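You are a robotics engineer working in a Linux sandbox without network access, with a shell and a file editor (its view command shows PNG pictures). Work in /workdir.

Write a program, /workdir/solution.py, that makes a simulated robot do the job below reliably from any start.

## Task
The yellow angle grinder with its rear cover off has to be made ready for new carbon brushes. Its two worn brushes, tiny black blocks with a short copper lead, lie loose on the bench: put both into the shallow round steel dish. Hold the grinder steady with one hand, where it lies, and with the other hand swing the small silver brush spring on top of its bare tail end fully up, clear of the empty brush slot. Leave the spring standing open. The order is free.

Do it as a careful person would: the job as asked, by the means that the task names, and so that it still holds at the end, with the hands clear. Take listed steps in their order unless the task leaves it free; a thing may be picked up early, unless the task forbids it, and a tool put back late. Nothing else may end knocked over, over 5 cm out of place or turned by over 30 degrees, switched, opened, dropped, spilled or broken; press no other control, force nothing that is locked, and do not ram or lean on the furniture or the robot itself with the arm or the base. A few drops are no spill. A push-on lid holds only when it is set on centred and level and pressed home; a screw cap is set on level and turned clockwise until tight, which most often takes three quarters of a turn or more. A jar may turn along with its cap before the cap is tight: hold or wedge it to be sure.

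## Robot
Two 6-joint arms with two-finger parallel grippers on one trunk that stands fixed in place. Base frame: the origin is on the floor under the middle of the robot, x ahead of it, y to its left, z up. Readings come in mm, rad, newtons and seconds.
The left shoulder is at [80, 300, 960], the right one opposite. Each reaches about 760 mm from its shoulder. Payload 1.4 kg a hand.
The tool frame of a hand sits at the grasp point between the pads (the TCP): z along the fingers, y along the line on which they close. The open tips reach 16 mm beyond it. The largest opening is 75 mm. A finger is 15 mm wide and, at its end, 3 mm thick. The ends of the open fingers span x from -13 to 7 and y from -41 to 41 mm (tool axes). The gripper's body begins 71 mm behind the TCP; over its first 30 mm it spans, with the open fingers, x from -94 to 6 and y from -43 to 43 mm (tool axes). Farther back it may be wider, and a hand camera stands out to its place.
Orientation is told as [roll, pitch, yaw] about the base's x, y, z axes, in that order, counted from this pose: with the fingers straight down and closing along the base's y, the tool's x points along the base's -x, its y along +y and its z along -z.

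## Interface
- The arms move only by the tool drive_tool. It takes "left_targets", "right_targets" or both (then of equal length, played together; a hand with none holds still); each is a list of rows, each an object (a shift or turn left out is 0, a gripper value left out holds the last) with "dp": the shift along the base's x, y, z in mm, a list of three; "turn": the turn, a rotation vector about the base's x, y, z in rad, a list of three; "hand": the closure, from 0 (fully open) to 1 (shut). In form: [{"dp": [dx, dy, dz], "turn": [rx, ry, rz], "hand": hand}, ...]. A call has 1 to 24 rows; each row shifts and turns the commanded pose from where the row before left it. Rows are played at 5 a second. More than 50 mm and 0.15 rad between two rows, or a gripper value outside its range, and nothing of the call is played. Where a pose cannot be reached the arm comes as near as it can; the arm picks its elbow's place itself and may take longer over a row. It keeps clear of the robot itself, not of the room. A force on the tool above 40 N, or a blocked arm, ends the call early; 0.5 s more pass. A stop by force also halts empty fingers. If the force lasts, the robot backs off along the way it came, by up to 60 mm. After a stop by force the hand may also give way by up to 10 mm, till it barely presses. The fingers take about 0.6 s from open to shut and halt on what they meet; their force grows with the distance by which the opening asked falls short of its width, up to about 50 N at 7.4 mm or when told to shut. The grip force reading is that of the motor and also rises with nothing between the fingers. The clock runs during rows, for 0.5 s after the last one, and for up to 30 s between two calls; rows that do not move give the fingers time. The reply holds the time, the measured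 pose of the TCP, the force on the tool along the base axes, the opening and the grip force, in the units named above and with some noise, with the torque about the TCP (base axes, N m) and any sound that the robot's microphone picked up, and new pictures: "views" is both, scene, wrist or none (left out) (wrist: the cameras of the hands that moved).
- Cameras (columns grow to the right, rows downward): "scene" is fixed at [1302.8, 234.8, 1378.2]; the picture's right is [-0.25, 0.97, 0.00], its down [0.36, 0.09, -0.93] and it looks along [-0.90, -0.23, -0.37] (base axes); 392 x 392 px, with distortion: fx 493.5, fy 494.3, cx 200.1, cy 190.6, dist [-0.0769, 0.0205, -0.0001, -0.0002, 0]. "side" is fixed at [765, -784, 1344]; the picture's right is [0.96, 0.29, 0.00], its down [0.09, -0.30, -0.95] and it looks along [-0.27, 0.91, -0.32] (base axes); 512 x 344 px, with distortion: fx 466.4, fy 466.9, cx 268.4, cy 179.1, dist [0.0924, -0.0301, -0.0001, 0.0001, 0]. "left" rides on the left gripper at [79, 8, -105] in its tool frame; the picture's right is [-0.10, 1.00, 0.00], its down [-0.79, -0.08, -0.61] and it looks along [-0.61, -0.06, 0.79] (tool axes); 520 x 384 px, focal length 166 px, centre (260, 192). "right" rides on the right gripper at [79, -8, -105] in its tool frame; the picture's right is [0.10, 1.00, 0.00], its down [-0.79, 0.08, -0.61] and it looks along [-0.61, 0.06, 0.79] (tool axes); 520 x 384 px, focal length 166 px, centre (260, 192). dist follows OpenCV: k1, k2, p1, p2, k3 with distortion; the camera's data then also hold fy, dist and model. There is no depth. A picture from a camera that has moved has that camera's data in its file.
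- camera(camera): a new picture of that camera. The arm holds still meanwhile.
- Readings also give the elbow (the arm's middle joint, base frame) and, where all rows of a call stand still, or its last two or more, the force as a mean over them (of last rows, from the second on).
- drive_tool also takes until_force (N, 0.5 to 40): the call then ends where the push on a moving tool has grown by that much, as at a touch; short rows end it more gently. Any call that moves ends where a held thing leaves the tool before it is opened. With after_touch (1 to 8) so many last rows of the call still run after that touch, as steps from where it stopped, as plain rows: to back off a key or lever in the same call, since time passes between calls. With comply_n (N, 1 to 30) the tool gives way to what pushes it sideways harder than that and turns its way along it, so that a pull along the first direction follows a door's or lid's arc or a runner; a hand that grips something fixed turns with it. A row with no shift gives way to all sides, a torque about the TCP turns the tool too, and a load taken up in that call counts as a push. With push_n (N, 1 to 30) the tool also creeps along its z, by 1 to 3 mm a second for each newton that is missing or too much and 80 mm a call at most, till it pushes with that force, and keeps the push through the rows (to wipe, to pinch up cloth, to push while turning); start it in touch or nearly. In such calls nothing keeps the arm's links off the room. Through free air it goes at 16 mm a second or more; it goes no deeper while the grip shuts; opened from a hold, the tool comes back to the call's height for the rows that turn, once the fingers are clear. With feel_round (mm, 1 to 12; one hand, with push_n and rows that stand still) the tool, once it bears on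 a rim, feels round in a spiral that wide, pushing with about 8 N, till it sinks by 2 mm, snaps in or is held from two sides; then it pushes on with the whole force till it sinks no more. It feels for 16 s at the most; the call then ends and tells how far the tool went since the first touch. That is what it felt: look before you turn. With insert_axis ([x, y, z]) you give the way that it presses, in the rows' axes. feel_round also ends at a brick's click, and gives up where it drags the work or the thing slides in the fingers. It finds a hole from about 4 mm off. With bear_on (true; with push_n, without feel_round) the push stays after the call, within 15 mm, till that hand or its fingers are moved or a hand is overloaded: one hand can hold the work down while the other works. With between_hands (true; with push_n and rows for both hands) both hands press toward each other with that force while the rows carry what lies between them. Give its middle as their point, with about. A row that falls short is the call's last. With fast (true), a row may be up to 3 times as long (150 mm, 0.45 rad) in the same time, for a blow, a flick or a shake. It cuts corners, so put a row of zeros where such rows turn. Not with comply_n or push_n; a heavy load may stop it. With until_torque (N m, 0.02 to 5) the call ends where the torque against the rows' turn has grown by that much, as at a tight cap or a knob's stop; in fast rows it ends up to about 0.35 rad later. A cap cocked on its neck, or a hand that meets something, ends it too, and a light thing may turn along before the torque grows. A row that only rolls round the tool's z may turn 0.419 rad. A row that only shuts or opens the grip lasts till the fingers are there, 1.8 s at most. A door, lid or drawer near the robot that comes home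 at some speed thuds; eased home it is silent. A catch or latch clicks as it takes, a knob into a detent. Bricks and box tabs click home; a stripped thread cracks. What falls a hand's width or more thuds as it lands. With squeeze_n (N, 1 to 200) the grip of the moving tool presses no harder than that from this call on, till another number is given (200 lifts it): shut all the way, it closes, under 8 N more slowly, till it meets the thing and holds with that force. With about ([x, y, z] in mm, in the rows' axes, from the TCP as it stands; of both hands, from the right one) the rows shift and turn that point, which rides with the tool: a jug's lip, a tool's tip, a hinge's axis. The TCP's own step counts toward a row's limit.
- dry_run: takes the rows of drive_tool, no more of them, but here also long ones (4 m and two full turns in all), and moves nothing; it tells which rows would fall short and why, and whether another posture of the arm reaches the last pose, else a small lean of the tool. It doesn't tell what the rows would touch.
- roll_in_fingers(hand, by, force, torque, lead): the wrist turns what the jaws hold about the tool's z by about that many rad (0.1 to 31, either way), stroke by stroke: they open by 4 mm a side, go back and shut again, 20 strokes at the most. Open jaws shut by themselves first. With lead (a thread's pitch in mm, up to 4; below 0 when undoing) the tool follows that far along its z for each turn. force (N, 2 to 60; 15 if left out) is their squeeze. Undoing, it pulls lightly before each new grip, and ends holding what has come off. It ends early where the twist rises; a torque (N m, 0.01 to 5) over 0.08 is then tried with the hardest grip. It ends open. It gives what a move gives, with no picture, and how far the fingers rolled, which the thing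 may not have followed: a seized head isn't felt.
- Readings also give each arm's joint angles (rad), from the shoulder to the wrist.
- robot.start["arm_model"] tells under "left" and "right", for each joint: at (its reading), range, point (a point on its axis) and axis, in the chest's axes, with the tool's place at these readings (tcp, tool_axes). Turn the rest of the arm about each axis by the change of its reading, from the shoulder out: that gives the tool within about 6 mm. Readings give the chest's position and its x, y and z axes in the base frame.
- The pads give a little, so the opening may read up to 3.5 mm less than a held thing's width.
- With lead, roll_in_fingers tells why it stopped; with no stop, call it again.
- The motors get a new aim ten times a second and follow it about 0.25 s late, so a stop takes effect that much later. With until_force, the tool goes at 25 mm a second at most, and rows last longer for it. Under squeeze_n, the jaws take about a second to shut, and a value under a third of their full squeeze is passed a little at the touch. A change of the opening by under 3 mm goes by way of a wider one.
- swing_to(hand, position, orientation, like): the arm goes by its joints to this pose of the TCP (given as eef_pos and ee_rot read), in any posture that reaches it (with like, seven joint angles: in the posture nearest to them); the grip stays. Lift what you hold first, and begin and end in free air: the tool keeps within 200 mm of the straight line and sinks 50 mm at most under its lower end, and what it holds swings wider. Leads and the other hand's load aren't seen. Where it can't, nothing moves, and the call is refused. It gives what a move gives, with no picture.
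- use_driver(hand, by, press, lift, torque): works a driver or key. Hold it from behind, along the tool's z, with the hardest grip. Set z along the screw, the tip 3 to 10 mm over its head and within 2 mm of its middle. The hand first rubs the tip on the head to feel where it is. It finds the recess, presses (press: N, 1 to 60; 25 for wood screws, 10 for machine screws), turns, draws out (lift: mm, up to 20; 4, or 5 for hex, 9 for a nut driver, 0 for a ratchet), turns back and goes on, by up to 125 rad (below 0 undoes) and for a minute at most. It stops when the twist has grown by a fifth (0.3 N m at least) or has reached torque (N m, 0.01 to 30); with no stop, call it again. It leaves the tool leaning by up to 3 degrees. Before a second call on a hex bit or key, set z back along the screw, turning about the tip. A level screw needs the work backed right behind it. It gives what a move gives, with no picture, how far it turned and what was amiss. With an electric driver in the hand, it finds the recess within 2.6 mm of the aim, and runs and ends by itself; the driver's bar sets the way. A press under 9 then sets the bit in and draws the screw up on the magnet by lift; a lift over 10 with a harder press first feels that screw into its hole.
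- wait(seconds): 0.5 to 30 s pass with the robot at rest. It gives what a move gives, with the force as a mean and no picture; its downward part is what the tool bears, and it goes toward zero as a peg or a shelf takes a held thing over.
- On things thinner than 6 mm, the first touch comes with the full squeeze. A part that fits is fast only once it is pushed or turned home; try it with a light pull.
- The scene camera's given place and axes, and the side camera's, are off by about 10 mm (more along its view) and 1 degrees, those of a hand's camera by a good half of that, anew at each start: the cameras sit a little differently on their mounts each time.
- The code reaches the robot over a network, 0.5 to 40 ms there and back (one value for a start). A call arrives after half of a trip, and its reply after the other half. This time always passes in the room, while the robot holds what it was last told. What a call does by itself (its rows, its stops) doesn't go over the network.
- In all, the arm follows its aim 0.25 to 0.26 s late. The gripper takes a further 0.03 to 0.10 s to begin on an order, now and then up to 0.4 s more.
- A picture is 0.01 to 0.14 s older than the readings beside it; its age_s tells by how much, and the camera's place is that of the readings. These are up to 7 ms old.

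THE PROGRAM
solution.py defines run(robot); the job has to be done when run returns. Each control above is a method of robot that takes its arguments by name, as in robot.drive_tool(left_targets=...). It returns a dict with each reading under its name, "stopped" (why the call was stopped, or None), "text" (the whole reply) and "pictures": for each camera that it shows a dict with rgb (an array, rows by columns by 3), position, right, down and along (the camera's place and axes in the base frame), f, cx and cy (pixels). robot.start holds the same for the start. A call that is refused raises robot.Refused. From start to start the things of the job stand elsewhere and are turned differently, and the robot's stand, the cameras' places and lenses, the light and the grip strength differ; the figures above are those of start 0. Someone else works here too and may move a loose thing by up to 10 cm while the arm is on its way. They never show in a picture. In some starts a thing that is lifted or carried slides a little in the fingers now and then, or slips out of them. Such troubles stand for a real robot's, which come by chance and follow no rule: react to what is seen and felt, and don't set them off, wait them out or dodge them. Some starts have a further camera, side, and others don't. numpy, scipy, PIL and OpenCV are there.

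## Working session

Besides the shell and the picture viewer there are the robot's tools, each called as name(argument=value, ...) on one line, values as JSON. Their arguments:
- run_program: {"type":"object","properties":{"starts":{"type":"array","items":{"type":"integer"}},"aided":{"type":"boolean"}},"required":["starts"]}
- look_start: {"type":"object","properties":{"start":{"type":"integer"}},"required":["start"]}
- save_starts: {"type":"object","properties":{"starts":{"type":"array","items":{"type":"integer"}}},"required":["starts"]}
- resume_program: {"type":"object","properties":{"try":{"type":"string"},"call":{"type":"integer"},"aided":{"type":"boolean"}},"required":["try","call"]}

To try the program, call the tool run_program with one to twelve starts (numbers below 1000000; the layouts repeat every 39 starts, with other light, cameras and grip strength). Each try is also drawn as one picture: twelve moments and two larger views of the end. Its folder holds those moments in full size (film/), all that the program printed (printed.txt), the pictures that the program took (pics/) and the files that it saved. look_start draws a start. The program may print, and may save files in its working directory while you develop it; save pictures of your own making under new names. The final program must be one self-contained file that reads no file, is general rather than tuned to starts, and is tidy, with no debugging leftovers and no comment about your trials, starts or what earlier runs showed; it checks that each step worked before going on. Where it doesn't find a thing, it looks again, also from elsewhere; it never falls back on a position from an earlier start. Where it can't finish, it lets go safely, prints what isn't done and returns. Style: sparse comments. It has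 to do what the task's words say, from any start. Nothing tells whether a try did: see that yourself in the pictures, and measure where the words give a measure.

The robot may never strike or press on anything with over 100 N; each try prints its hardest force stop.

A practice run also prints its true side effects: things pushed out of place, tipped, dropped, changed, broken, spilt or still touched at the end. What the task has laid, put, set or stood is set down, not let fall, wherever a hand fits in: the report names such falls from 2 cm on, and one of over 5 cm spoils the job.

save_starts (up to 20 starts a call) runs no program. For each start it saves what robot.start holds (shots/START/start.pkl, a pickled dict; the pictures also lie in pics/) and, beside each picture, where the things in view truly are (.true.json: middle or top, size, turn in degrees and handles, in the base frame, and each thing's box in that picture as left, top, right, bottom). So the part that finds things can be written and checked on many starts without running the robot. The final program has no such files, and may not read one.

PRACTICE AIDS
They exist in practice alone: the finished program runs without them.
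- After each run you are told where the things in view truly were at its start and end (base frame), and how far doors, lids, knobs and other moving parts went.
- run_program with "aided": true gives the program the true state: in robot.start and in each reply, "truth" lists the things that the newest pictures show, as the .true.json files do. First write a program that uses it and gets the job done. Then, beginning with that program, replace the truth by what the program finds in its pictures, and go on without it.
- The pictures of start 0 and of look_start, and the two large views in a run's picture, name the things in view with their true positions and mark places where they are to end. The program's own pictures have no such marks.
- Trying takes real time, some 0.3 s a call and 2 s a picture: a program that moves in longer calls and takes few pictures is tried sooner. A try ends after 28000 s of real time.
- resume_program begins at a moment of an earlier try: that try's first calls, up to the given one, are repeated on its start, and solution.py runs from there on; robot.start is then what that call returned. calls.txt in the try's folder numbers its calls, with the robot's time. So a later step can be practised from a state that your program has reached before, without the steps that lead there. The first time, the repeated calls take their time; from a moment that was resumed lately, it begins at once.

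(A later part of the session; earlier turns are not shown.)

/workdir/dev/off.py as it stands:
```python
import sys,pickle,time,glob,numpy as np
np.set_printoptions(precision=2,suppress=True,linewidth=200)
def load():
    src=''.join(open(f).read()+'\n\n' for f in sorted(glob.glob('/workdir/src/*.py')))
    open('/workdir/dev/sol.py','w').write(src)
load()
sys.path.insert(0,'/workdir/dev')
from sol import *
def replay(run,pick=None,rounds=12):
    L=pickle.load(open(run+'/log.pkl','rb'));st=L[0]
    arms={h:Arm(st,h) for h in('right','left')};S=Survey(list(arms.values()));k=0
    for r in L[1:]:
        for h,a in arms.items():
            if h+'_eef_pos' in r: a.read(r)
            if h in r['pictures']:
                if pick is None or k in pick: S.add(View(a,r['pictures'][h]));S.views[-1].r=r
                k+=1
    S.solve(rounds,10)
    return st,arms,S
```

```bash
cd /workdir && wc -l src/*.py dev/exp.py && cat src/a_core.py
```

```text
  422 src/a_core.py
   38 src/b_room.py
   43 src/d_rig.py
   58 dev/exp.py
  561 total
"""Put the worn brushes into the dish, then hold the grinder and open its brush spring.

All lengths are in mm and all angles in rad.  The arms' readings are off by
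several degrees, so each arm is calibrated against its own camera as it goes.
"""
import cv2
import numpy as np
from scipy import ndimage, sparse
from scipy.optimize import least_squares, minimize
from scipy.sparse.csgraph import connected_components
from scipy.spatial.transform import Rotation

UP = np.array([0.0, 0.0, 1.0])
FINGERS_DOWN = np.diag([-1.0, 1.0, -1.0])
MAX_OPENING = 75.0
FINGERTIP_OUTLINE = np.array([[-5.5, 0, 14.3], [5.5, 0.3, 15.3], [5.5, 2.5, 15.3], [7.5, 6, -4.7]])


class Failure(Exception):
    """A step could not be carried out."""


# ---------------------------------------------------------------- geometry

def turn(vector):
    return Rotation.from_rotvec(vector).as_matrix()


def turn_vector(matrix):
    return Rotation.from_matrix(matrix).as_rotvec()


def unit(v):
    return v / np.linalg.norm(v, axis=-1, keepdims=True)


def wrap(angle):
    return (angle + np.pi) % (2 * np.pi) - np.pi


def heading(angle):
    return np.stack([np.cos(angle), np.sin(angle), np.zeros_like(angle)], -1)


def skew(v):
    s = np.zeros(v.shape[:-1] + (3, 3))
    s[..., 0, 1], s[..., 0, 2], s[..., 1, 2] = -v[..., 2], v[..., 1], -v[..., 0]
    return s - np.swapaxes(s, -1, -2)


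def grid(*axes):
    return np.stack(np.meshgrid(*axes, indexing="ij"), -1).reshape(-1, len(axes))


def attitude(azimuth, lean, roll=0.0):
    """Tool axes with the fingers leaning out of the vertical toward the azimuth."""
    angles = np.stack(np.broadcast_arrays(azimuth, -np.asarray(lean), -np.asarray(roll)), -1)
    return Rotation.from_euler("ZYZ", angles).as_matrix() @ FINGERS_DOWN


# -------------------------------------------------------------------- arms

class Arm:
    """Kinematics of one arm, and what has been learnt about its errors."""

    BACKLASH = np.radians([0.13, 0, 0, 0, 0, 0])

    def __init__(self, start, name):
        self.name = name
        model = start["arm_model"][name]
        chest, axes = np.array(start["chest position"]), np.array(start["chest axes"])
        self.joints = [i for i, a in enumerate(model["axis"]) if np.any(a)]
        self.zero = np.array(model["at"])[self.joints]
        self.limits = np.array(model["range"])[self.joints]
        self.points = np.array(model["point"])[self.joints] @ axes + chest
        self.axes = unit(np.array(model["axis"])[self.joints] @ axes)
        self.tcp = np.array(model["tcp"]) @ axes + chest
        self.tool = turn(turn_vector((np.array(model["tool_axes"]) @ axes).T))
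        p, a = self.points, self.axes
        wrist = p[5] + a[5] * ((p[4] - p[5]) @ a[5])
        self.wrist_in_tool = (wrist - self.tcp) @ self.tool
        self.lengths = [np.linalg.norm(v) for v in (p[2] - p[1], p[3] - p[2], wrist - p[3])]
        self.shape_zero = self._shape(self.tcp, self.tool)[0]
        self.signs = np.sign([wrap(self._shape(*self.forward(self.zero + 0.05 * e)[:2])[0]
                                   - self.shape_zero) @ e for e in np.eye(6)])

        self.q, self.play = self.zero, np.zeros(6)
        self.read(start)
        self.play = np.zeros(6)
        picture = start["pictures"][name]
        position, rotation = self.forward(self.q)[:2]
        camera = turn(turn_vector(np.array([picture[k] for k in ("right", "down", "along")]).T))
        self.lens_nominal = (picture["position"] - position) @ rotation, rotation.T @ camera
        # Joint offsets, sag under gravity, shift and turn of the camera on its mount.
        self.calibration = np.zeros(18)
        self.aim = self.q.copy()

    def read(self, reply):
        self.position = np.array(reply[self.name + "_eef_pos"])
        self.rotation = Rotation.from_euler("xyz", reply[self.name + "_ee_rot"]).as_matrix() @ FINGERS_DOWN
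        self.opening = reply[self.name + "_gripper_width"]
        self.force = np.array(reply[self.name + "_force"])
        q = np.array(reply[self.name + "_joint angles"])[self.joints]
        position, rotation, points, axes = self.forward(q)
        jacobian = np.vstack([np.cross(axes, position - points).T / 0.1, axes.T / 1e-3, np.eye(6) / 1e-3])
        error = np.r_[(self.position - position) / 0.1, turn_vector(self.rotation @ rotation.T) / 1e-3, np.zeros(6)]
        q = q + np.linalg.lstsq(jacobian, error, rcond=None)[0]
        self.q, self.play = q, np.clip(self.play - (q - self.q), -self.BACKLASH, self.BACKLASH)

    def forward(self, q):
        """Tool position and axes, and each joint's point and axis."""
        rotation, shift, points, axes = np.eye(3), np.zeros(3), [], []
        for point, axis, step in zip(self.points, self.axes, turn(self.axes * (q - self.zero)[:, None])):
            points.append(rotation @ point + shift)
            axes.append(rotation @ axis)
            shift = shift + rotation @ (point - step @ point)
            rotation = rotation @ step
        return rotation @ self.tcp + shift, rotation @ self.tool, np.array(points), np.array(axes)

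    def _shape(self, position, rotation):
        """The six geometric angles of the arm for tool poses, and the cosine of the elbow's bend."""
        upper, fore, hand = self.lengths
        wrist = position + rotation @ self.wrist_in_tool - self.points[0]
        azimuth = np.arctan2(wrist[..., 1], wrist[..., 0])
        out, side = heading(azimuth), heading(azimuth + np.pi / 2)
        x, z = rotation[..., 0], rotation[..., 2]
        lean = np.arctan2((z * out).sum(-1), -z[..., 2])
        shoulder = self.points[1] - self.points[0]
        r = np.hypot(wrist[..., 0], wrist[..., 1]) - np.hypot(*shoulder[:2]) - hand * np.sin(lean)
        h = wrist[..., 2] - shoulder[2] + hand * np.cos(lean)
        stretch = (r * r + h * h - upper ** 2 - fore ** 2) / (2 * upper * fore)
        bend = np.arccos(np.clip(stretch, -1, 1))
        rise = np.arctan2(r, h) - np.arctan2(fore * np.sin(bend), upper + fore * np.cos(bend))
        across = unit(np.cross(side, z))
        roll = np.arctan2((x * np.cross(z, across)).sum(-1), (x * across).sum(-1))
        swing = np.arcsin(np.clip((z * side).sum(-1), -1, 1))
        return np.stack([azimuth, rise, bend, np.pi - lean - rise - bend, swing, roll], -1), stretch

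    def inverse(self, position, rotation):
        """Motor angles that truly bring the tool to these poses, and their margin to the arm's limits."""
        shape, stretch = self._shape(position, rotation)
        q = self.zero + self.signs * wrap(shape - self.shape_zero) - self.calibration[:6] - self.play
        if q.ndim == 1:
            q = q - self.calibration[6:12] * self.levers(q)
        margin = np.minimum(q - self.limits[:, 0], self.limits[:, 1] - q).min(-1)
        return q, np.minimum(margin, (0.975 - stretch) * 2)

    def levers(self, q):
        """How strongly the hand's weight loads each joint."""
        position, rotation, points, axes = self.forward(q)
        load = np.cross(position + rotation @ [-45.0, 0.0, -110.0] - points, -UP)
        return (load * axes).sum(1) / [400, 400, 400, 130, 55, 55]

    def true_angles(self, q):
        return q + self.calibration[:6] + self.calibration[6:12] * self.levers(q) + self.play

    def pose(self, q=None):
        return self.forward(self.true_angles(self.q if q is None else q))[:2]

    def lens(self):
        """The camera's place and axes in the tool frame."""
        place, axes = self.lens_nominal
        return place + self.calibration[12:15], axes @ turn(self.calibration[15:])

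    def azimuth(self, point):
        d = np.asarray(point) - self.points[0]
        return np.arctan2(d[..., 1], d[..., 0])


# ------------------------------------------------- pictures and calibration

class View:
    """A picture of a hand camera and the place it was taken from."""

    def __init__(self, arm, picture):
        self.arm, self.rgb, self.f = arm, picture["rgb"], picture["f"]
        self.centre = np.array([picture["cx"], picture["cy"]]) - 0.5
        self.q, self.opening, self.levers = arm.q + arm.play, arm.opening, arm.levers(arm.q)
        self.play = np.zeros(6)
        self.place()
        self.free = self._free_mask()
        self.light = np.log(self.rgb.astype(np.float32).mean(2) + 10)

    def place(self):
        """Update the pose; return its derivatives by the joints' play and by the calibration."""
        arm = self.arm
        q = self.q + arm.calibration[:6] + arm.calibration[6:12] * self.levers + self.play
        self.tool_position, self.tool_rotation, points, axes = arm.forward(q)
        place, lens = arm.lens()
        self.position = self.tool_position + self.tool_rotation @ place
        self.rotation = self.tool_rotation @ lens
        by_joint = np.vstack([np.cross(axes, self.position - points).T, axes.T])
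        by_mount = np.zeros((6, 6))
        by_mount[:3, :3], by_mount[3:, 3:] = self.tool_rotation, self.rotation
        return by_joint, np.hstack([by_joint, by_joint * self.levers, by_mount])

    def project(self, points):
        local = (points - self.position) @ self.rotation
        depth = np.maximum(local[..., 2:], 1e-3)
        return local[..., :2] / depth * self.f + self.centre

    def rays(self, pixels):
        plane = (pixels - self.centre) / self.f
        return unit(np.concatenate([plane, np.ones_like(plane[..., :1])], -1) @ self.rotation.T)

    def _free_mask(self):
        mask = np.full(self.rgb.shape[:2], 255, np.uint8)
        half = self.opening / 2
        parts = [grid([-95, 12], [-50, 50], [-88, -62]), grid([-80, -8], [-35, 35], [-150, -85])]
        for side in (-1, 1):
            finger = np.array([[8, -2, 18], [-8, -2, 18], [8, 5, 18], [12, 24, -62], [14, 22, -76], [-92, -4, -66]])
            parts.append((finger + [0, half, 0]) * [1, side, 1])
        for part in parts:
            local = (part - self.arm.lens()[0]) @ self.arm.lens()[1]
            pixels = local[:, :2] / np.maximum(local[:, 2:], 10) * self.f + self.centre
            cv2.fillConvexPoly(mask, cv2.convexHull(pixels.round().astype(np.int32)), 0)
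        return mask

    def sample(self, points, image=None):
        """Values of the picture at these points, and whether each point is in sight."""
        pixels = self.project(points).astype(np.float32)
        flat = pixels.reshape(-1, 2)
        padded = np.pad(flat, ((0, -len(flat) % 1024), (0, 0))).reshape(-1, 1024, 2)
        image = self.rgb if image is None else image
        values = cv2.remap(image, padded, None, cv2.INTER_LINEAR, borderMode=cv2.BORDER_REPLICATE)
        seen = cv2.remap(self.free, padded, None, cv2.INTER_LINEAR).ravel()[:len(flat)] == 255
        values = values.reshape((-1,) + image.shape[2:])[:len(flat)]
        return values.reshape(pixels.shape[:-1] + image.shape[2:]), seen.reshape(pixels.shape[:-1])

    def on_plane(self, image, area, height):
        """The picture as it falls on a level area (rows along x), and where that area is in sight."""
        (x, y), step = area.corner, area.step
        to_room = np.array([[0, step, x], [step, 0, y], [0, 0, height]]) - np.outer(self.position, UP)
        lens = np.array([[self.f, 0, self.centre[0]], [0, self.f, self.centre[1]], [0, 0, 1]])
        warp = lens @ self.rotation.T @ to_room
        values, free = (cv2.warpPerspective(i, warp, area.shape[::-1], flags=cv2.INTER_LINEAR | cv2.WARP_INVERSE_MAP)
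                        for i in (image, self.free))
        rows, columns = np.ogrid[:area.shape[0], :area.shape[1]]
        return values, (free == 255) & (warp[2, 0] * columns + warp[2, 1] * rows + warp[2, 2] > 15)


class Area:
    """A grid of cells over the bench."""

    def __init__(self, low, high, step):
        self.corner, self.step = np.array(low[:2], float), step
        self.shape = tuple(int(n) + 1 for n in (np.array(high[:2]) - self.corner) / step)
        self.xy = self.corner + step * np.moveaxis(np.indices(self.shape), 0, -1)

    def distance(self, point):
        return np.hypot(self.xy[..., 0] - point[0], self.xy[..., 1] - point[1])

    def blur(self, image, size):
        return cv2.GaussianBlur(np.asarray(image, np.float32), (0, 0), size / self.step)


class Survey:
    """Bundle adjustment of features, camera poses and the arms' calibration."""

    PLAY = np.radians([0.07, 0.04, 0.04, 0.06, 0.1, 0.1])
    SPREAD = np.r_[np.radians([1.5, 0.7, 0.7, 3, 2, 2]), np.radians([1e-3, 0.4, 0.3, 0.4, 0.2, 0.1]),
                   5, 5, 5, np.radians([0.6, 0.6, 0.2])]

    def __init__(self, arms):
        self.arms = arms
        self.sift = cv2.SIFT_create(1500, contrastThreshold=0.012, edgeThreshold=8, enable_precise_upscale=True)
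        self.mean = np.zeros(18 * len(arms))
        self.information = np.diag(np.tile(self.SPREAD, len(arms)) ** -2.0)
        self.learnt = self.information
        self.restart()

    def restart(self):
        """Forget the features but keep what they told about the arms."""
        self.mean = np.concatenate([arm.calibration for arm in self.arms])
        self.information = self.learnt
        self.views, self.links, self.first = [], [], [0]

    def add(self, view):
        grey = cv2.cvtColor(view.rgb, cv2.COLOR_RGB2GRAY)
        grey = (255 * (grey / 255.0) ** 0.7).astype(np.uint8)
        keys, words = self.sift.detectAndCompute(grey, cv2.erode(view.free, np.ones((21, 21), np.uint8)))
        view.pixels = np.array([k.pt for k in keys]).reshape(-1, 2)
        view.words = np.sqrt(words / words.sum(1, keepdims=True)) if keys else np.zeros((0, 128))
        gaps = [np.linalg.norm(v.position - view.position) + 150 * np.linalg.norm(v.rotation - view.rotation)
                for v in self.views]
        for i in np.argsort(gaps)[:8]:
            self.links.append(self._match(self.views[i], view) + [self.first[i], self.first[-1]])
        self.views.append(view)
        self.first.append(self.first[-1] + len(view.pixels))

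    def sight_fingers(self, arm):
        """Pin the camera on its mount by where the open fingertips show in its pictures."""
        views = [v for v in self.views if v.arm is arm and v.opening > MAX_OPENING - 2]
        bright = np.percentile([v.rgb.mean(2) for v in views], 80, axis=0)
        image = ndimage.gaussian_filter(np.log(np.minimum(bright, np.percentile(bright, 60)) + 10), 0.7)
        view, k = views[0], 18 * self.arms.index(arm) + 12
        shifts = grid(np.arange(-7, 7, 0.1), np.arange(-7, 7, 0.1))
        for side in (-1, 1):
            outline = (FINGERTIP_OUTLINE + [0, MAX_OPENING / 2, 0]) * [1, side, 1]
            corners = view.project(view.tool_position + outline @ view.tool_rotation.T)
            contrast = np.zeros(len(shifts))
            for a, b in zip(corners, corners[1:]):
                normal = unit((b - a)[::-1] * [1, -1])
                normal *= np.sign(normal @ (a + b - 2 * corners.mean(0)))
                for point in np.linspace(a, b, 9)[1:-1]:
                    outside, inside = (ndimage.map_coordinates(image, (point + n + shifts).T[::-1], order=1)
                                       for n in (normal, -normal))
                    contrast += (outside - inside) / 21
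            if contrast.max() < 0.12:
                continue
            place, axes = arm.lens()
            local = (outline[1] - place) @ axes
            by_local = np.c_[np.eye(2), -local[:2] / local[2]] * view.f / local[2]
            jacobian = np.zeros((2, len(self.mean)))
            jacobian[:, k:k + 6] = by_local @ np.hstack([-axes.T, skew(local)])
            self._observe(jacobian, shifts[contrast.argmax()], 0.4)

    def level(self, slope):
        """Use the knowledge that the bench, which shows with this slope, is level."""
        jacobian = np.zeros((2, len(self.mean)))
        for view in self.views:
            k = 18 * self.arms.index(view.arm)
            jacobian[:, k:k + 18] += view.place()[1][3:5] / len(self.views)
        self._observe(jacobian, np.array([-slope[1], slope[0]]), 0.001)

    def _observe(self, jacobian, error, spread):
        error = error + jacobian @ (np.concatenate([arm.calibration for arm in self.arms]) - self.mean)
        self.information = self.information + jacobian.T @ jacobian / spread ** 2
        self.mean = self.mean + np.linalg.solve(self.information, jacobian.T @ error / spread ** 2)

    @staticmethod
    def _match(a, b):
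        none = np.zeros((0, 2), int)
        if min(len(a.words), len(b.words)) < 15:
            return none
        likeness = a.words @ b.words.T
        second, best = np.partition(likeness, -2, axis=1)[:, -2:].T
        j = likeness.argmax(1)
        i = np.nonzero((likeness.argmax(0)[j] == np.arange(len(j))) & (1 - best < 0.62 * (1 - second)) & (best > 0.9))[0]
        j = j[i]
        ra, rb, base = a.rays(a.pixels[i]), b.rays(b.pixels[j]), b.position - a.position
        plausible = np.linalg.norm(ra - rb, axis=1) < 0.15 + np.linalg.norm(base) / 50
        if np.linalg.norm(base) > 30:
            plausible &= (np.abs((unit(np.cross(base, ra)) * rb).sum(1)) < 0.15) & ((ra - rb) @ unit(base) > -0.15)
        i, j = i[plausible], j[plausible]
        if len(i) < 15:
            return none
        _, good = cv2.findEssentialMat((a.pixels[i] - a.centre) / a.f, (b.pixels[j] - b.centre) / b.f,
                                       np.eye(3), cv2.RANSAC, 0.999, 1 / a.f)
        return none if good is None or good.sum() < 14 else np.c_[i, j][good.ravel() > 0]

    def _tracks(self):
        """For each sighting of a feature: its view, its track and its pixel."""
        links, total = np.vstack(self.links), self.first[-1]
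        label = connected_components(sparse.coo_matrix((np.ones(len(links)), links.T), (total, total)), False)[1]
        view = np.repeat(np.arange(len(self.views)), np.diff(self.first))
        keep = np.unique(label * len(self.views) + view, return_index=True)[1]
        keep = keep[np.bincount(label[keep])[label[keep]] >= 2]
        track = np.unique(label[keep], return_inverse=True)[1]
        return view[keep], track, np.vstack([(v.pixels - v.centre) / v.f for v in self.views])[keep]

    def solve(self, rounds=4, doubt=1.5):
        """Refine everything; doubt is the pixel error still believed in the first round."""
        views, n = self.views, len(self.views)
        if not sum(map(len, self.links)):
            return
        index, track, seen = self._tracks()
        count, focal = track.max() + 1, views[0].f
        anchor = np.unique(track, return_index=True)[1]
        origin = np.array([v.position for v in views])[index[anchor]]
        basis = np.array([v.rotation for v in views])[index[anchor]]
        # Each feature is a direction from its first camera and an inverse depth.
        state = np.c_[seen[anchor], np.full(count, 1e-3)]

        def blocks(jacobian, columns, width):
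            return sparse.bsr_matrix((jacobian, columns, np.arange(len(columns) + 1)),
                                     shape=(2 * len(columns), width * jacobian.shape[2])).tocsr()

        for step in range(-3, rounds):
            chain = np.zeros((6 * n, 6 * n + len(self.mean)))
            for i, v in enumerate(views):
                k, rows = 6 * n + 18 * self.arms.index(v.arm), slice(6 * i, 6 * i + 6)
                chain[rows, rows], chain[rows, k:k + 18] = v.place()
            axes = np.array([v.rotation.T for v in views])[index]
            base = origin[track] - np.array([v.position for v in views])[index]
            by_state = np.concatenate([basis[track][:, :, :2], base[:, :, None]], 2)
            ray = np.einsum("nij,nj->ni", by_state, state[track]) + basis[track][:, :, 2]
            local = np.einsum("nij,nj->ni", axes, ray)
            depth = np.maximum(local[:, 2:], 0.05)
            error = (seen - local[:, :2] / depth) * focal
            size = np.linalg.norm(error, axis=1)
            scale = max(0.6, doubt * 0.7 ** step) * (30 if step == -3 else 1)
            weight = ((local[:, 2] > 0.05) / np.sqrt(1 + (size / scale) ** 2) / 0.4)[:, None]
            by_ray = (axes[:, :2] - local[:, :2, None] / depth[:, None] * axes[:, 2:]) * (weight * focal / depth)[:, None]
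            by_point, residual = by_ray @ by_state, (error * weight).ravel()
            normal = np.tile(np.diag([1.0, 1.0, 1e4]), (count, 1, 1))
            np.add.at(normal, track, by_point.transpose(0, 2, 1) @ by_point)
            inverse = sparse.bsr_matrix((np.linalg.inv(normal), np.arange(count), np.arange(count + 1))).tocsr()
            points = blocks(by_point, track, count)
            pull = points.T @ residual
            if step >= 0:
                cameras = blocks(np.concatenate([-by_ray * state[track, 2, None, None], by_ray @ skew(ray)], 2), index, n)
                mixed = cameras.T @ points
                reduced = (cameras.T @ cameras - mixed @ inverse @ mixed.T).toarray()
                prior = np.diag(np.r_[np.tile(self.PLAY, n) ** -2.0, np.zeros(len(self.mean))])
                prior[6 * n:, 6 * n:] = self.information
                away = np.concatenate([v.play for v in views] + [arm.calibration for arm in self.arms])
                away[6 * n:] -= self.mean
                covariance = np.linalg.inv(chain.T @ reduced @ chain + prior)
                change = covariance @ (chain.T @ (cameras.T @ residual - mixed @ (inverse @ pull)) - prior @ away)
                pull = pull - mixed.T @ (chain @ change)
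                for v, d in zip(views, change[:6 * n].reshape(-1, 6)):
                    v.play += d
                for arm, d in zip(self.arms, change[6 * n:].reshape(-1, 18)):
                    arm.calibration += d
            state += (inverse @ pull).reshape(-1, 3)
            state[:, 2] = state[:, 2].clip(-1e-4, 0.04)

        self.learnt = np.linalg.inv(covariance[6 * n:, 6 * n:])
        for i, v in enumerate(views):
            v.place()
            v.support = int(((index == i) & (size < 1)).sum())
```

```bash
cd /workdir && cat src/b_room.py src/d_rig.py dev/off.py dev/exp.py solution.py; cat dev/t21.py dev/t22.py
```

```text
# ---------------------------------------------------------------- the bench

def sweep_planes(views, area, heights):
    """For each cell the height at which the pictures agree best, and how well they agree there."""
    scores = []
    for height in heights:
        total, squares, count, count_squares = np.zeros((4,) + area.shape, np.float32)
        for view in views:
            image, seen = view.on_plane(view.light, area, height)
            steepness = np.clip(1.5 - area.distance(view.position) / max(view.position[2] - height, 1) / 2, 0, 1)
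            weight = cv2.erode(seen.astype(np.uint8), np.ones((7, 7))) * steepness.astype(np.float32)
            detail = area.blur(image, 1.6) - area.blur(image, 6)
            detail *= weight / np.sqrt(area.blur(detail ** 2, 6) + 1e-5)
            total += detail
            squares += detail ** 2
            count += weight
            count_squares += weight ** 2
        scores.append(area.blur(total ** 2 - squares, 5) / (area.blur(count ** 2 - count_squares, 5) + 1.5))
    scores = np.array(scores)
    best = scores.argmax(0).clip(1, len(heights) - 2)
    below, peak, above = (np.take_along_axis(scores, best[None] + k, 0)[0] for k in (-1, 0, 1))
    between = (above - below) / np.maximum(4 * peak - 2 * above - 2 * below, 1e-6)
    return heights[best] + between.clip(-1, 1) * (heights[1] - heights[0]), np.where(scores.max(0) > peak, 0, peak)


def fit_bench(views, area, heights):
    """The height of the bench in the middle of the area, and its slope."""
    relief, score = sweep_planes(views, area, heights)
    sure = score > 0.25
    if sure.mean() < 0.03:
        raise Failure("the bench is not to be seen")
    relief, design = relief[sure], np.c_[np.ones(sure.sum()), area.xy[sure] - area.xy.mean((0, 1))]
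    votes = [(np.abs(relief - height) < 5).sum() for height in heights]
    plane = np.array([heights[np.argmax(votes)], 0, 0])
    for scale in (6, 5, 4, 3, 2, 2, 1.5, 1.5, 1, 1, 1):
        weight = 1 / (1 + ((design @ plane - relief) / scale) ** 2)
        plane = np.linalg.lstsq(design * weight[:, None], relief * weight, rcond=None)[0]
    return plane[0], plane[1:]
class Rig:
    """Moves the arms in the calibrated frame and takes their pictures."""

    LAG = np.radians([0.22, 0.55, 0.12, 0.2, 0.2, 0.2])

    def __init__(self, robot):
        self.robot = robot
        self.right, self.left = Arm(robot.start, "right"), Arm(robot.start, "left")
        self.survey = Survey([self.right, self.left])
        self.reply = robot.start

    def drive(self, arm, aims, opening=None, rest=1, **options):
        """Play a path of motor angles; return whether it ran to its end."""
        poses = [arm.forward(q)[:2] for q in [arm.aim, *aims]]
        rows = [{"dp": (b[0] - a[0]).tolist(), "turn": turn_vector(b[1] @ a[1].T).tolist()}
                for a, b in zip(poses, poses[1:])]
        rows += [{"dp": [0, 0, 0]} for _ in range(rest)]
        if opening is not None:
            rows[0]["hand"] = float(np.clip(1 - opening / MAX_OPENING, 0, 1))
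        for k in range(0, len(rows), 24):
            self.reply = self.robot.drive_tool(**{arm.name + "_targets": rows[k:k + 24]}, **options)
            self.right.read(self.reply)
            self.left.read(self.reply)
            if self.reply["stopped"] or "out of reach" in self.reply["text"]:
                arm.aim = arm.q.copy()
                return False
        if len(aims):
            arm.aim = np.array(aims[-1])
        return True

    def sweep(self, arm, q, pace=1.0, **options):
        """Go to these motor angles along a straight line in joint space."""
        for n in range(1, 200):
            aims = np.linspace(arm.aim, q, n + 1)
            poses = [arm.forward(a)[:2] for a in aims]
            if all(np.linalg.norm(b[0] - a[0]) < 35 * pace and np.linalg.norm(turn_vector(b[1] @ a[1].T)) < 0.13
                   for a, b in zip(poses, poses[1:])):
                return self.drive(arm, aims[1:], **options)

    def look(self, arm):
        view = View(arm, self.robot.camera(camera=arm.name)["pictures"][arm.name])
        self.survey.add(view)
        return view
import sys,pickle,time,glob,numpy as np
np.set_printoptions(precision=2,suppress=True,linewidth=200)
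def load():
    src=''.join(open(f).read()+'\n\n' for f in sorted(glob.glob('/workdir/src/*.py')))
    open('/workdir/dev/sol.py','w').write(src)
load()
sys.path.insert(0,'/workdir/dev')
from sol import *
def replay(run,pick=None,rounds=12):
    L=pickle.load(open(run+'/log.pkl','rb'));st=L[0]
    arms={h:Arm(st,h) for h in('right','left')};S=Survey(list(arms.values()));k=0
    for r in L[1:]:
        for h,a in arms.items():
            if h+'_eef_pos' in r: a.read(r)
            if h in r['pictures']:
                if pick is None or k in pick: S.add(View(a,r['pictures'][h]));S.views[-1].r=r
                k+=1
    S.solve(rounds,10)
    return st,arms,S
import sys,pickle,glob
sys.path.insert(0,'/workdir/dev')
from off import *
class Rec:
    def __init__(s,robot):
        s.r=robot;s.start=robot.start;s.Refused=robot.Refused;s.log=[robot.start];s.calls=[None]
    def __getattr__(s,n):
        f=getattr(s.r,n)
        def g(**kw):
            r=f(**kw);s.log.append(r);s.calls.append((n,kw));return r
        return g
    def save(s): pickle.dump(s.log,open('log.pkl','wb'));pickle.dump(s.calls,open('calls.pkl','wb'))
def thing(r,n):
    for t in r.get('truth',[]):
        if t['name']==n:return t
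def lift(g):
    for a in(g.right,g.left):
        y=a.position[1];x=a.position[0]
        for p,l in(([x,y,980],.1),([x,y,1030],.3),([x+30,y,1120],.8)):
            if p[2]>a.position[2]: g.sweep(a,a.inverse(np.array(p,float),attitude(0,l))[0],rest=0)
def go(g,a,p,R,**kw):
    q,m=a.inverse(np.array(p,float),R)
    if m<0: print('unreach',p,m);return False
    return g.sweep(a,q,**kw)
LOOKS=[(0.3,350,1120,-.7,1.3,-1.0),(0.1,470,1100,.6,.6,-1.2),(0.1,510,1110,.3,.6,-1.5),(0,660,1120,.5,1.3,-1.1),(0.5,540,1110,-.2,.8,-1.5),(0.45,500,1100,0,.7,0),(0.4,510,1120,-.6,.7,1.3),(0.7,510,1120,-.3,1.2,1.5),(0,380,1110,.6,.7,1.5)]
def first(g):
    lift(g)
    for a,sg in((g.left,-1),(g.right,1)):
        for az,r,z,yaw,lean,roll in LOOKS if sg>0 else [LOOKS[k] for k in(0,1,4,5,6,8)]:
            p=a.points[0]*[1,1,0]+r*heading(sg*az)+[0,0,z]
            if go(g,a,p,attitude(sg*(az+yaw),lean,sg*roll),rest=2): g.look(a)
def calibrate(S):
    S.solve(12,10)
    for a in S.arms:S.sight_fingers(a)
    S.solve(2)
    h,sl=fit_bench(S.views,Area((350,-450),(850,450),3),np.arange(840,1000,4.))
    for k in range(2):
        h,sl=fit_bench(S.views,Area((350,-450),(850,450),2),h+np.arange(-14,15,2.))
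        if k==0:S.level(sl);S.solve(4)
    return h,sl
def plane_fit(LM):
    P=LM[(abs(LM[:,2]-915)<30)&(LM[:,0]>300)&(LM[:,0]<950)&(abs(LM[:,1])<600)]
    h,e=np.histogram(P[:,2],np.arange(880,950,3));c=np.array([0,0,e[h.argmax()]+1.5]);A=np.c_[P[:,0]-600,P[:,1],np.ones(len(P))]
    for s in(6,4,3,2,1.5,1,1):
        w=1/(1+((A@c-P[:,2])/s)**2);c=np.linalg.lstsq(A*w[:,None],P[:,2]*w,rcond=None)[0]
    return c,(abs(A@c-P[:,2])<2).sum()
def dump(g,name='state.pkl'):
    r,s=g.robot,g.survey.sift;g.robot=g.survey.sift=None;pickle.dump(g,open(name,'wb'));g.robot,g.survey.sift=r,s
def undump(f,robot):
    g=pickle.load(open(f,'rb'));g.robot=robot;g.survey.sift=Survey([g.right]).sift;return g
def truths(s):
    import json;T={}
    for f in glob.glob('/workdir/shots/%d/pics/*.true.json'%(s%39)):
        d=json.load(open(f));d=d if isinstance(d,list) else d.get('things',d)
        for t in d: T[t['name']]=t
    return T
SETS=(1,10,14,34,38,6,13,19)
def state(s,run='013'): return pickle.load(open('/workdir/runs/%s_start%d/state.pkl'%(run,s),'rb'))
import sys;sys.path.insert(0,'/workdir/dev')
from exp import *
def run(robot):
    rec=Rec(robot);g=Rig(rec);first(g);rec.save()
    g.bench,sl=calibrate(g.survey)
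    print([v.support for v in g.survey.views],g.bench,np.degrees(sl),len(rec.log))
    dump(g)
from exp import *
def stack(views,images,area,h):
    V=[];W=[]
    for v,im in zip(views,images):
        val,seen=v.on_plane(im,area,h);dz=v.position[2]-h;D=np.hypot(area.distance(v.position),dz)
        V.append(val);W.append(seen*(dz/D)*(200/D)**2)
    return np.array(V),np.array(W,np.float32)
def wmed(V,W,q=.5):
    o=V.argsort(0);c=np.take_along_axis(W,o,0).cumsum(0);k=(c<q*c[-1]).sum(0)
    return np.take_along_axis(np.take_along_axis(V,o,0),k[None].clip(0,len(V)-1),0)[0]
if __name__=='__main__':
  out=[]
  for s in SETS[:4]:
    g=state(s);T=truths(s);G=T['angle grinder']['centre'];A=Area((G[0]-60,G[1]-480),(G[0]+260,G[1]+20),1);W=g.survey.views
    t=time.time()
    V,w=stack(W,[v.light for v in W],A,g.bench+2);m=wmed(V-np.array([A.blur(x,10) for x in V]),w)
    warm=[np.log(np.maximum(v.rgb.astype(np.float32)@np.float32([.8,.8,-.9]),0)+15) for v in W]
    best=-9
    for h in range(2,17,2):
        V,w=stack(W,warm,A,g.bench+h);best=np.maximum(best,wmed(np.array([A.blur(x,1.2)-A.blur(x,7) for x in V]),w,.4))
    print(time.time()-t)
    im=np.hstack([(128+m*250).clip(0,255)[::-1,::-1],(best*300).clip(0,255)[::-1,::-1]]).astype(np.uint8);im=cv2.cvtColor(im,cv2.COLOR_GRAY2BGR)
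    for n in('used','worn'):
        c=T[n+' carbon brush']['centre']
        for o in(0,501):cv2.circle(im,(int(G[1]+20-c[1])+o,int(G[0]+260-c[0])),20,(0,255,0))
    out.append(im)
  cv2.imwrite('m1.png',np.vstack(out))
from t21 import *
def prep(v):
    c=np.log(v.rgb+np.float32(10))-np.log(cv2.medianBlur(v.rgb,41)+np.float32(10))
    v.brass=c@np.float32([.9,.7,-.9]);v.carbon=c@np.float32([-1.2,-.4,.6]);v.c=c
def ring(m,A,r,k):
    S=np.array([ndimage.shift(m,np.round(r*heading(a)[:2]/A.step),order=0,mode='nearest') for a in np.arange(12)*np.pi/6]);return np.sort(S,0)[-k]
def cands(W,A,bench):
    T=np.full(A.shape,-9.);H=T*0
    for h in range(2,17,2):
        V,w=stack(W,[v.brass for v in W],A,bench+h);m=A.blur((V.clip(-.3,1.)*w).sum(0)/(w.sum(0)+.2),1.)
        t=m-ring(m,A,8,1).clip(0);H[t>T]=h;T=np.maximum(T,t)
    V,w=stack(W,[v.carbon for v in W],A,bench+2);m=A.blur((V.clip(-.1,.8)*w).sum(0)/(w.sum(0)+.2),1.5);B=m-ring(m,A,11,2).clip(0)
    V,w=stack(W,[abs(v.c).mean(2) for v in W],A,bench);busy=(V*w).sum(0)/(w.sum(0)+.01)
    out=[]
    for i,j in np.argwhere((T==ndimage.maximum_filter(T,15))&(T>.04)):
        d=A.distance(A.xy[i,j]);b=np.where(d<14,B,-9);k=np.unravel_index(b.argmax(),b.shape)
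        out.append((np.sqrt(T[i,j]*max(b[k],0)),T[i,j],b[k],H[i,j],np.percentile(busy[(d>15)&(d<30)],60),*A.xy[k],w.sum(0)[k]))
    return np.array(sorted(out,reverse=True))
if __name__=='__main__':
  for s in SETS:
    g=state(s);T=truths(s);A=Area((300,-520),(860,300),1.25);W=[v for v in g.survey.views if v.arm is g.right]
    for v in W:prep(v)
    t=time.time();C=cands(W,A,g.bench);print(s,time.time()-t,[T[n+' carbon brush']['centre'][:2] for n in('used','worn')],np.degrees(np.sqrt(np.diag(np.linalg.inv(g.survey.learnt)))[[0,18]]));print(C[:6])
```

View /workdir/start0/pics/000_scene.png

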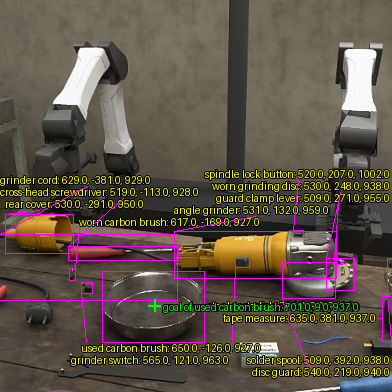

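```bash
cd /workdir && cat shots/3/pics/000_scene.true.json; echo; cat dev/t6.py; ls runs runs/013_start1 dev; cat runs/013_start1/printed.txt; python -c "
import pickle,json
s=pickle.load(open('shots/3/start.pkl','rb'));print(s.keys());print(json.dumps(s['arm_model']['right']))"
```

```text
{"time_s": 0.0, "things": [{"name": "worn carbon brush", "centre": [578.0, -139.0, 927.0], "size": [14.0, 6.0, 15.0], "yaw": 78.0, "tilt": 0, "foot_top_z": [920.0, 935.0]}, {"name": "steel parts dish", "centre": [573.0, 33.0, 941.0], "size": [150.0, 146.0, 42.0], "yaw": -172.0, "tilt": 0, "foot_top_z": [920.0, 962.0], "box": [108, 244, 168, 306]}, {"name": "used carbon brush", "centre": [550.0, -126.0, 927.0], "size": [14.0, 6.0, 16.0], "yaw": -90.0, "tilt": 90, "foot_top_z": [920.0, 934.0]}, {"name": "angle grinder", "centre": [431.0, 132.0, 959.0], "size": [76.0, 66.0, 279.0], "yaw": 0.0, "tilt": 99, "foot_top_z": [905.0, 1013.0], "box": [177, 233, 241, 339]}, {"name": "guard clamp lever", "centre": [409.0, 271.0, 955.0], "handles": [[418.0, 280.0, 956.0]], "moves": "turns", "axis": [0.01, -0.15, 0.99], "pivot": [398.0, 260.0, 953.0], "now": -0.0, "shut_open": [0.0, 70.0]}, {"name": "spindle lock button", "centre": [420.0, 207.0, 1002.0], "moves": "slides", "axis": [-0.01, 0.15, -0.99], "now": -0.0, "shut_open": [0.0, 4.0], "box": [221, 306, 230, 314]}, {"name": "solder spool", "centre": [409.0, 392.0, 938.0], "size": [56.0, 62.0, 36.0], "yaw": -90.0, "tilt": 0, "foot_top_z": [920.0, 956.0], "box": [252, 368, 279, 391]}, {"name": "worn grinding disc", "centre": [430.0, 248.0, 938.0], "size": [115.0, 115.0, 3.0], "yaw": -90.0, "tilt": 171, "foot_top_z": [927.0, 949.0], "box": [214, 310, 251, 352]}, {"name": "disc guard", "centre": [440.0, 219.0, 940.0], "handles": [[492.0, 248.0, 938.0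]], "moves": "turns", "axis": [0.01, -0.15, 0.99], "pivot": [430.0, 246.0, 948.0], "now": -0.0, "shut_open": [-40.0, 40.0], "box": [203, 301, 246, 347]}, {"name": "cover screw", "centre": [419.0, -458.0, 923.0], "size": [7.0, 7.0, 16.0], "yaw": -140.0, "tilt": 81, "foot_top_z": [918.0, 928.0]}, {"name": "grinder switch", "centre": [465.0, 121.0, 963.0], "handles": [[470.0, 126.0, 964.0]], "moves": "slides", "axis": [-0.01, 0.99, 0.15], "now": -0.0, "shut_open": [0.0, 12.0], "box": [189, 281, 195, 291]}, {"name": "tape measure", "centre": [535.0, 381.0, 937.0], "size": [68.0, 66.0, 34.0], "yaw": -87.0, "tilt": 0, "foot_top_z": [920.0, 954.0], "box": [201, 381, 231, 397]}, {"name": "rear cover", "centre": [430.0, -291.0, 950.0], "size": [72.0, 65.0, 117.0], "yaw": 1.0, "tilt": 95, "foot_top_z": [913.0, 987.0], "box": [124, 126, 159, 168]}, {"name": "soldering gun", "centre": [487.0, 607.0, 936.0], "size": [238.0, 154.0, 46.0], "yaw": -103.0, "tilt": 4, "foot_top_z": [903.0, 968.0]}, {"name": "blue lead", "centre": [590.0, 266.0, 921.0], "size": [74.0, 15.0, 3.0], "yaw": -76.0, "tilt": 0, "foot_top_z": [920.0, 923.0], "box": [164, 353, 186, 374]}, {"name": "spare switch", "centre": [595.0, 340.0, 927.0], "size": [54.0, 18.0, 14.0], "yaw": -80.0, "tilt": 0, "foot_top_z": [920.0, 934.0], "box": [178, 384, 192, 397]}]}
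from off import *
V=pickle.load(open('views3.pkl','rb'))
def aimed(v,c,half=22,n=520):
    z=unit(c-v.position);x=unit(np.cross(z,UP));y=np.cross(z,x)
    t=np.linspace(-half,half,n)
    P=c+t[None,:,None]*x+t[:,None,None]*y
    px=v.project(P).astype(np.float32)
    im=cv2.remap(v.rgb,px,None,cv2.INTER_LANCZOS4)
    return im,P
if __name__=='__main__':
    c=np.array([433,57,968.])
    ims=[]
    for i in (38,41,44,47,50,43):
        im,P=aimed(V[i],c);im=im[:,:,::-1].copy()
        cv2.putText(im,'%d %s'%(i,(V[i].position-c).round()),(5,18),0,.6,(0,255,255),2);ims.append(im)
    cv2.imwrite('m1.png',np.vstack([np.hstack(ims[:3]),np.hstack(ims[3:])]))
dev:
__pycache__
a.png
b.png
cal3.pkl
crop.py
d8_1.pkl
d8_3.pkl
d8_6.pkl
exp.py
fitk.py
kin.py
lib.py
m1.png
m2.png
mont.py
off.py
plan1.pkl
plan1.py
plan2.pkl
plan2.py
pm.py
sfm.py
sol.py
summ.py
t1.py
t10.py
t11.py
t12.py
t13.py
t14.py
t15.py
t16.py
t17.py
t18.py
t19.py
t2.py
t20.py
t21.py
t22.py
t3.py
t4.py
t5.py
t6.py
t7.py
t8.py
t9.py
views3.pkl

runs:
003_start1
004_start3
005_start3
006_start3
007_start3
008_start1
008_start3
008_start6
009_start3
010_start1
011_start1
012_start1
013_start1
013_start10
013_start13
013_start14
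013_start19
013_start34
013_start38
013_start6

runs/013_start1:
calls.pkl
calls.txt
film
film.png
log.pkl
pics
printed.txt
solution.py
state.pkl
[111, 22, 123, 193, 188, 96, 112, 192, 208, 120, 184, 116, 107, 208, 73] 919.1763205590889 [-0.23  0.04] 37
dict_keys(['stopped', 'text', 'time_s', 'left_eef_pos', 'left_ee_rot', 'left_force', 'left_moment', 'left_gripper_width', 'left_finger_force', 'left_joint angles', 'left_elbow', 'right_eef_pos', 'right_ee_rot', 'right_force', 'right_moment', 'right_gripper_width', 'right_finger_force', 'right_joint angles', 'right_elbow', 'chest position', 'chest axes', 'pictures', 'arm_model'])
{"at": [-0.63129, 0.02478, 0.0, 1.58511, 1.54095, 1.57167, -0.6243], "range": [[-2.58309, 3.01942], [-1.53589, 2.05949], [0.0, 0.0], [0.03491, 3.05433], [-1.53589, 1.53589], [0.03491, 3.10669], [-2.05949, 2.05949]], "point": [[60.0, -300.0, -40.9], [76.2, -311.8, 0.0], [76.2, -311.8, 0.0], [81.4, -315.6, 263.9], [281.0, -461.5, 314.3], [312.3, -484.4, 240.0], [280.1, -461.0, 205.0]], "axis": [[0.0, 0.0, 1.0], [0.5901, 0.8073, 0.0], [0.0, 0.0, 0.0], [0.5901, 0.8073, 0.0], [0.5901, 0.8073, 0.0], [-0.8073, 0.5901, 0.0091], [-0.0078, 0.0048, -1.0]], "slides": [false, false, false, false, false, false, false], "tcp": [235.1, -460.0, 74.4], "tool_axes": [[-0.9999, 0.0069, 0.0079], [0.007, 1.0, 0.0047], [-0.0078, 0.0048, -1.0]]}
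```

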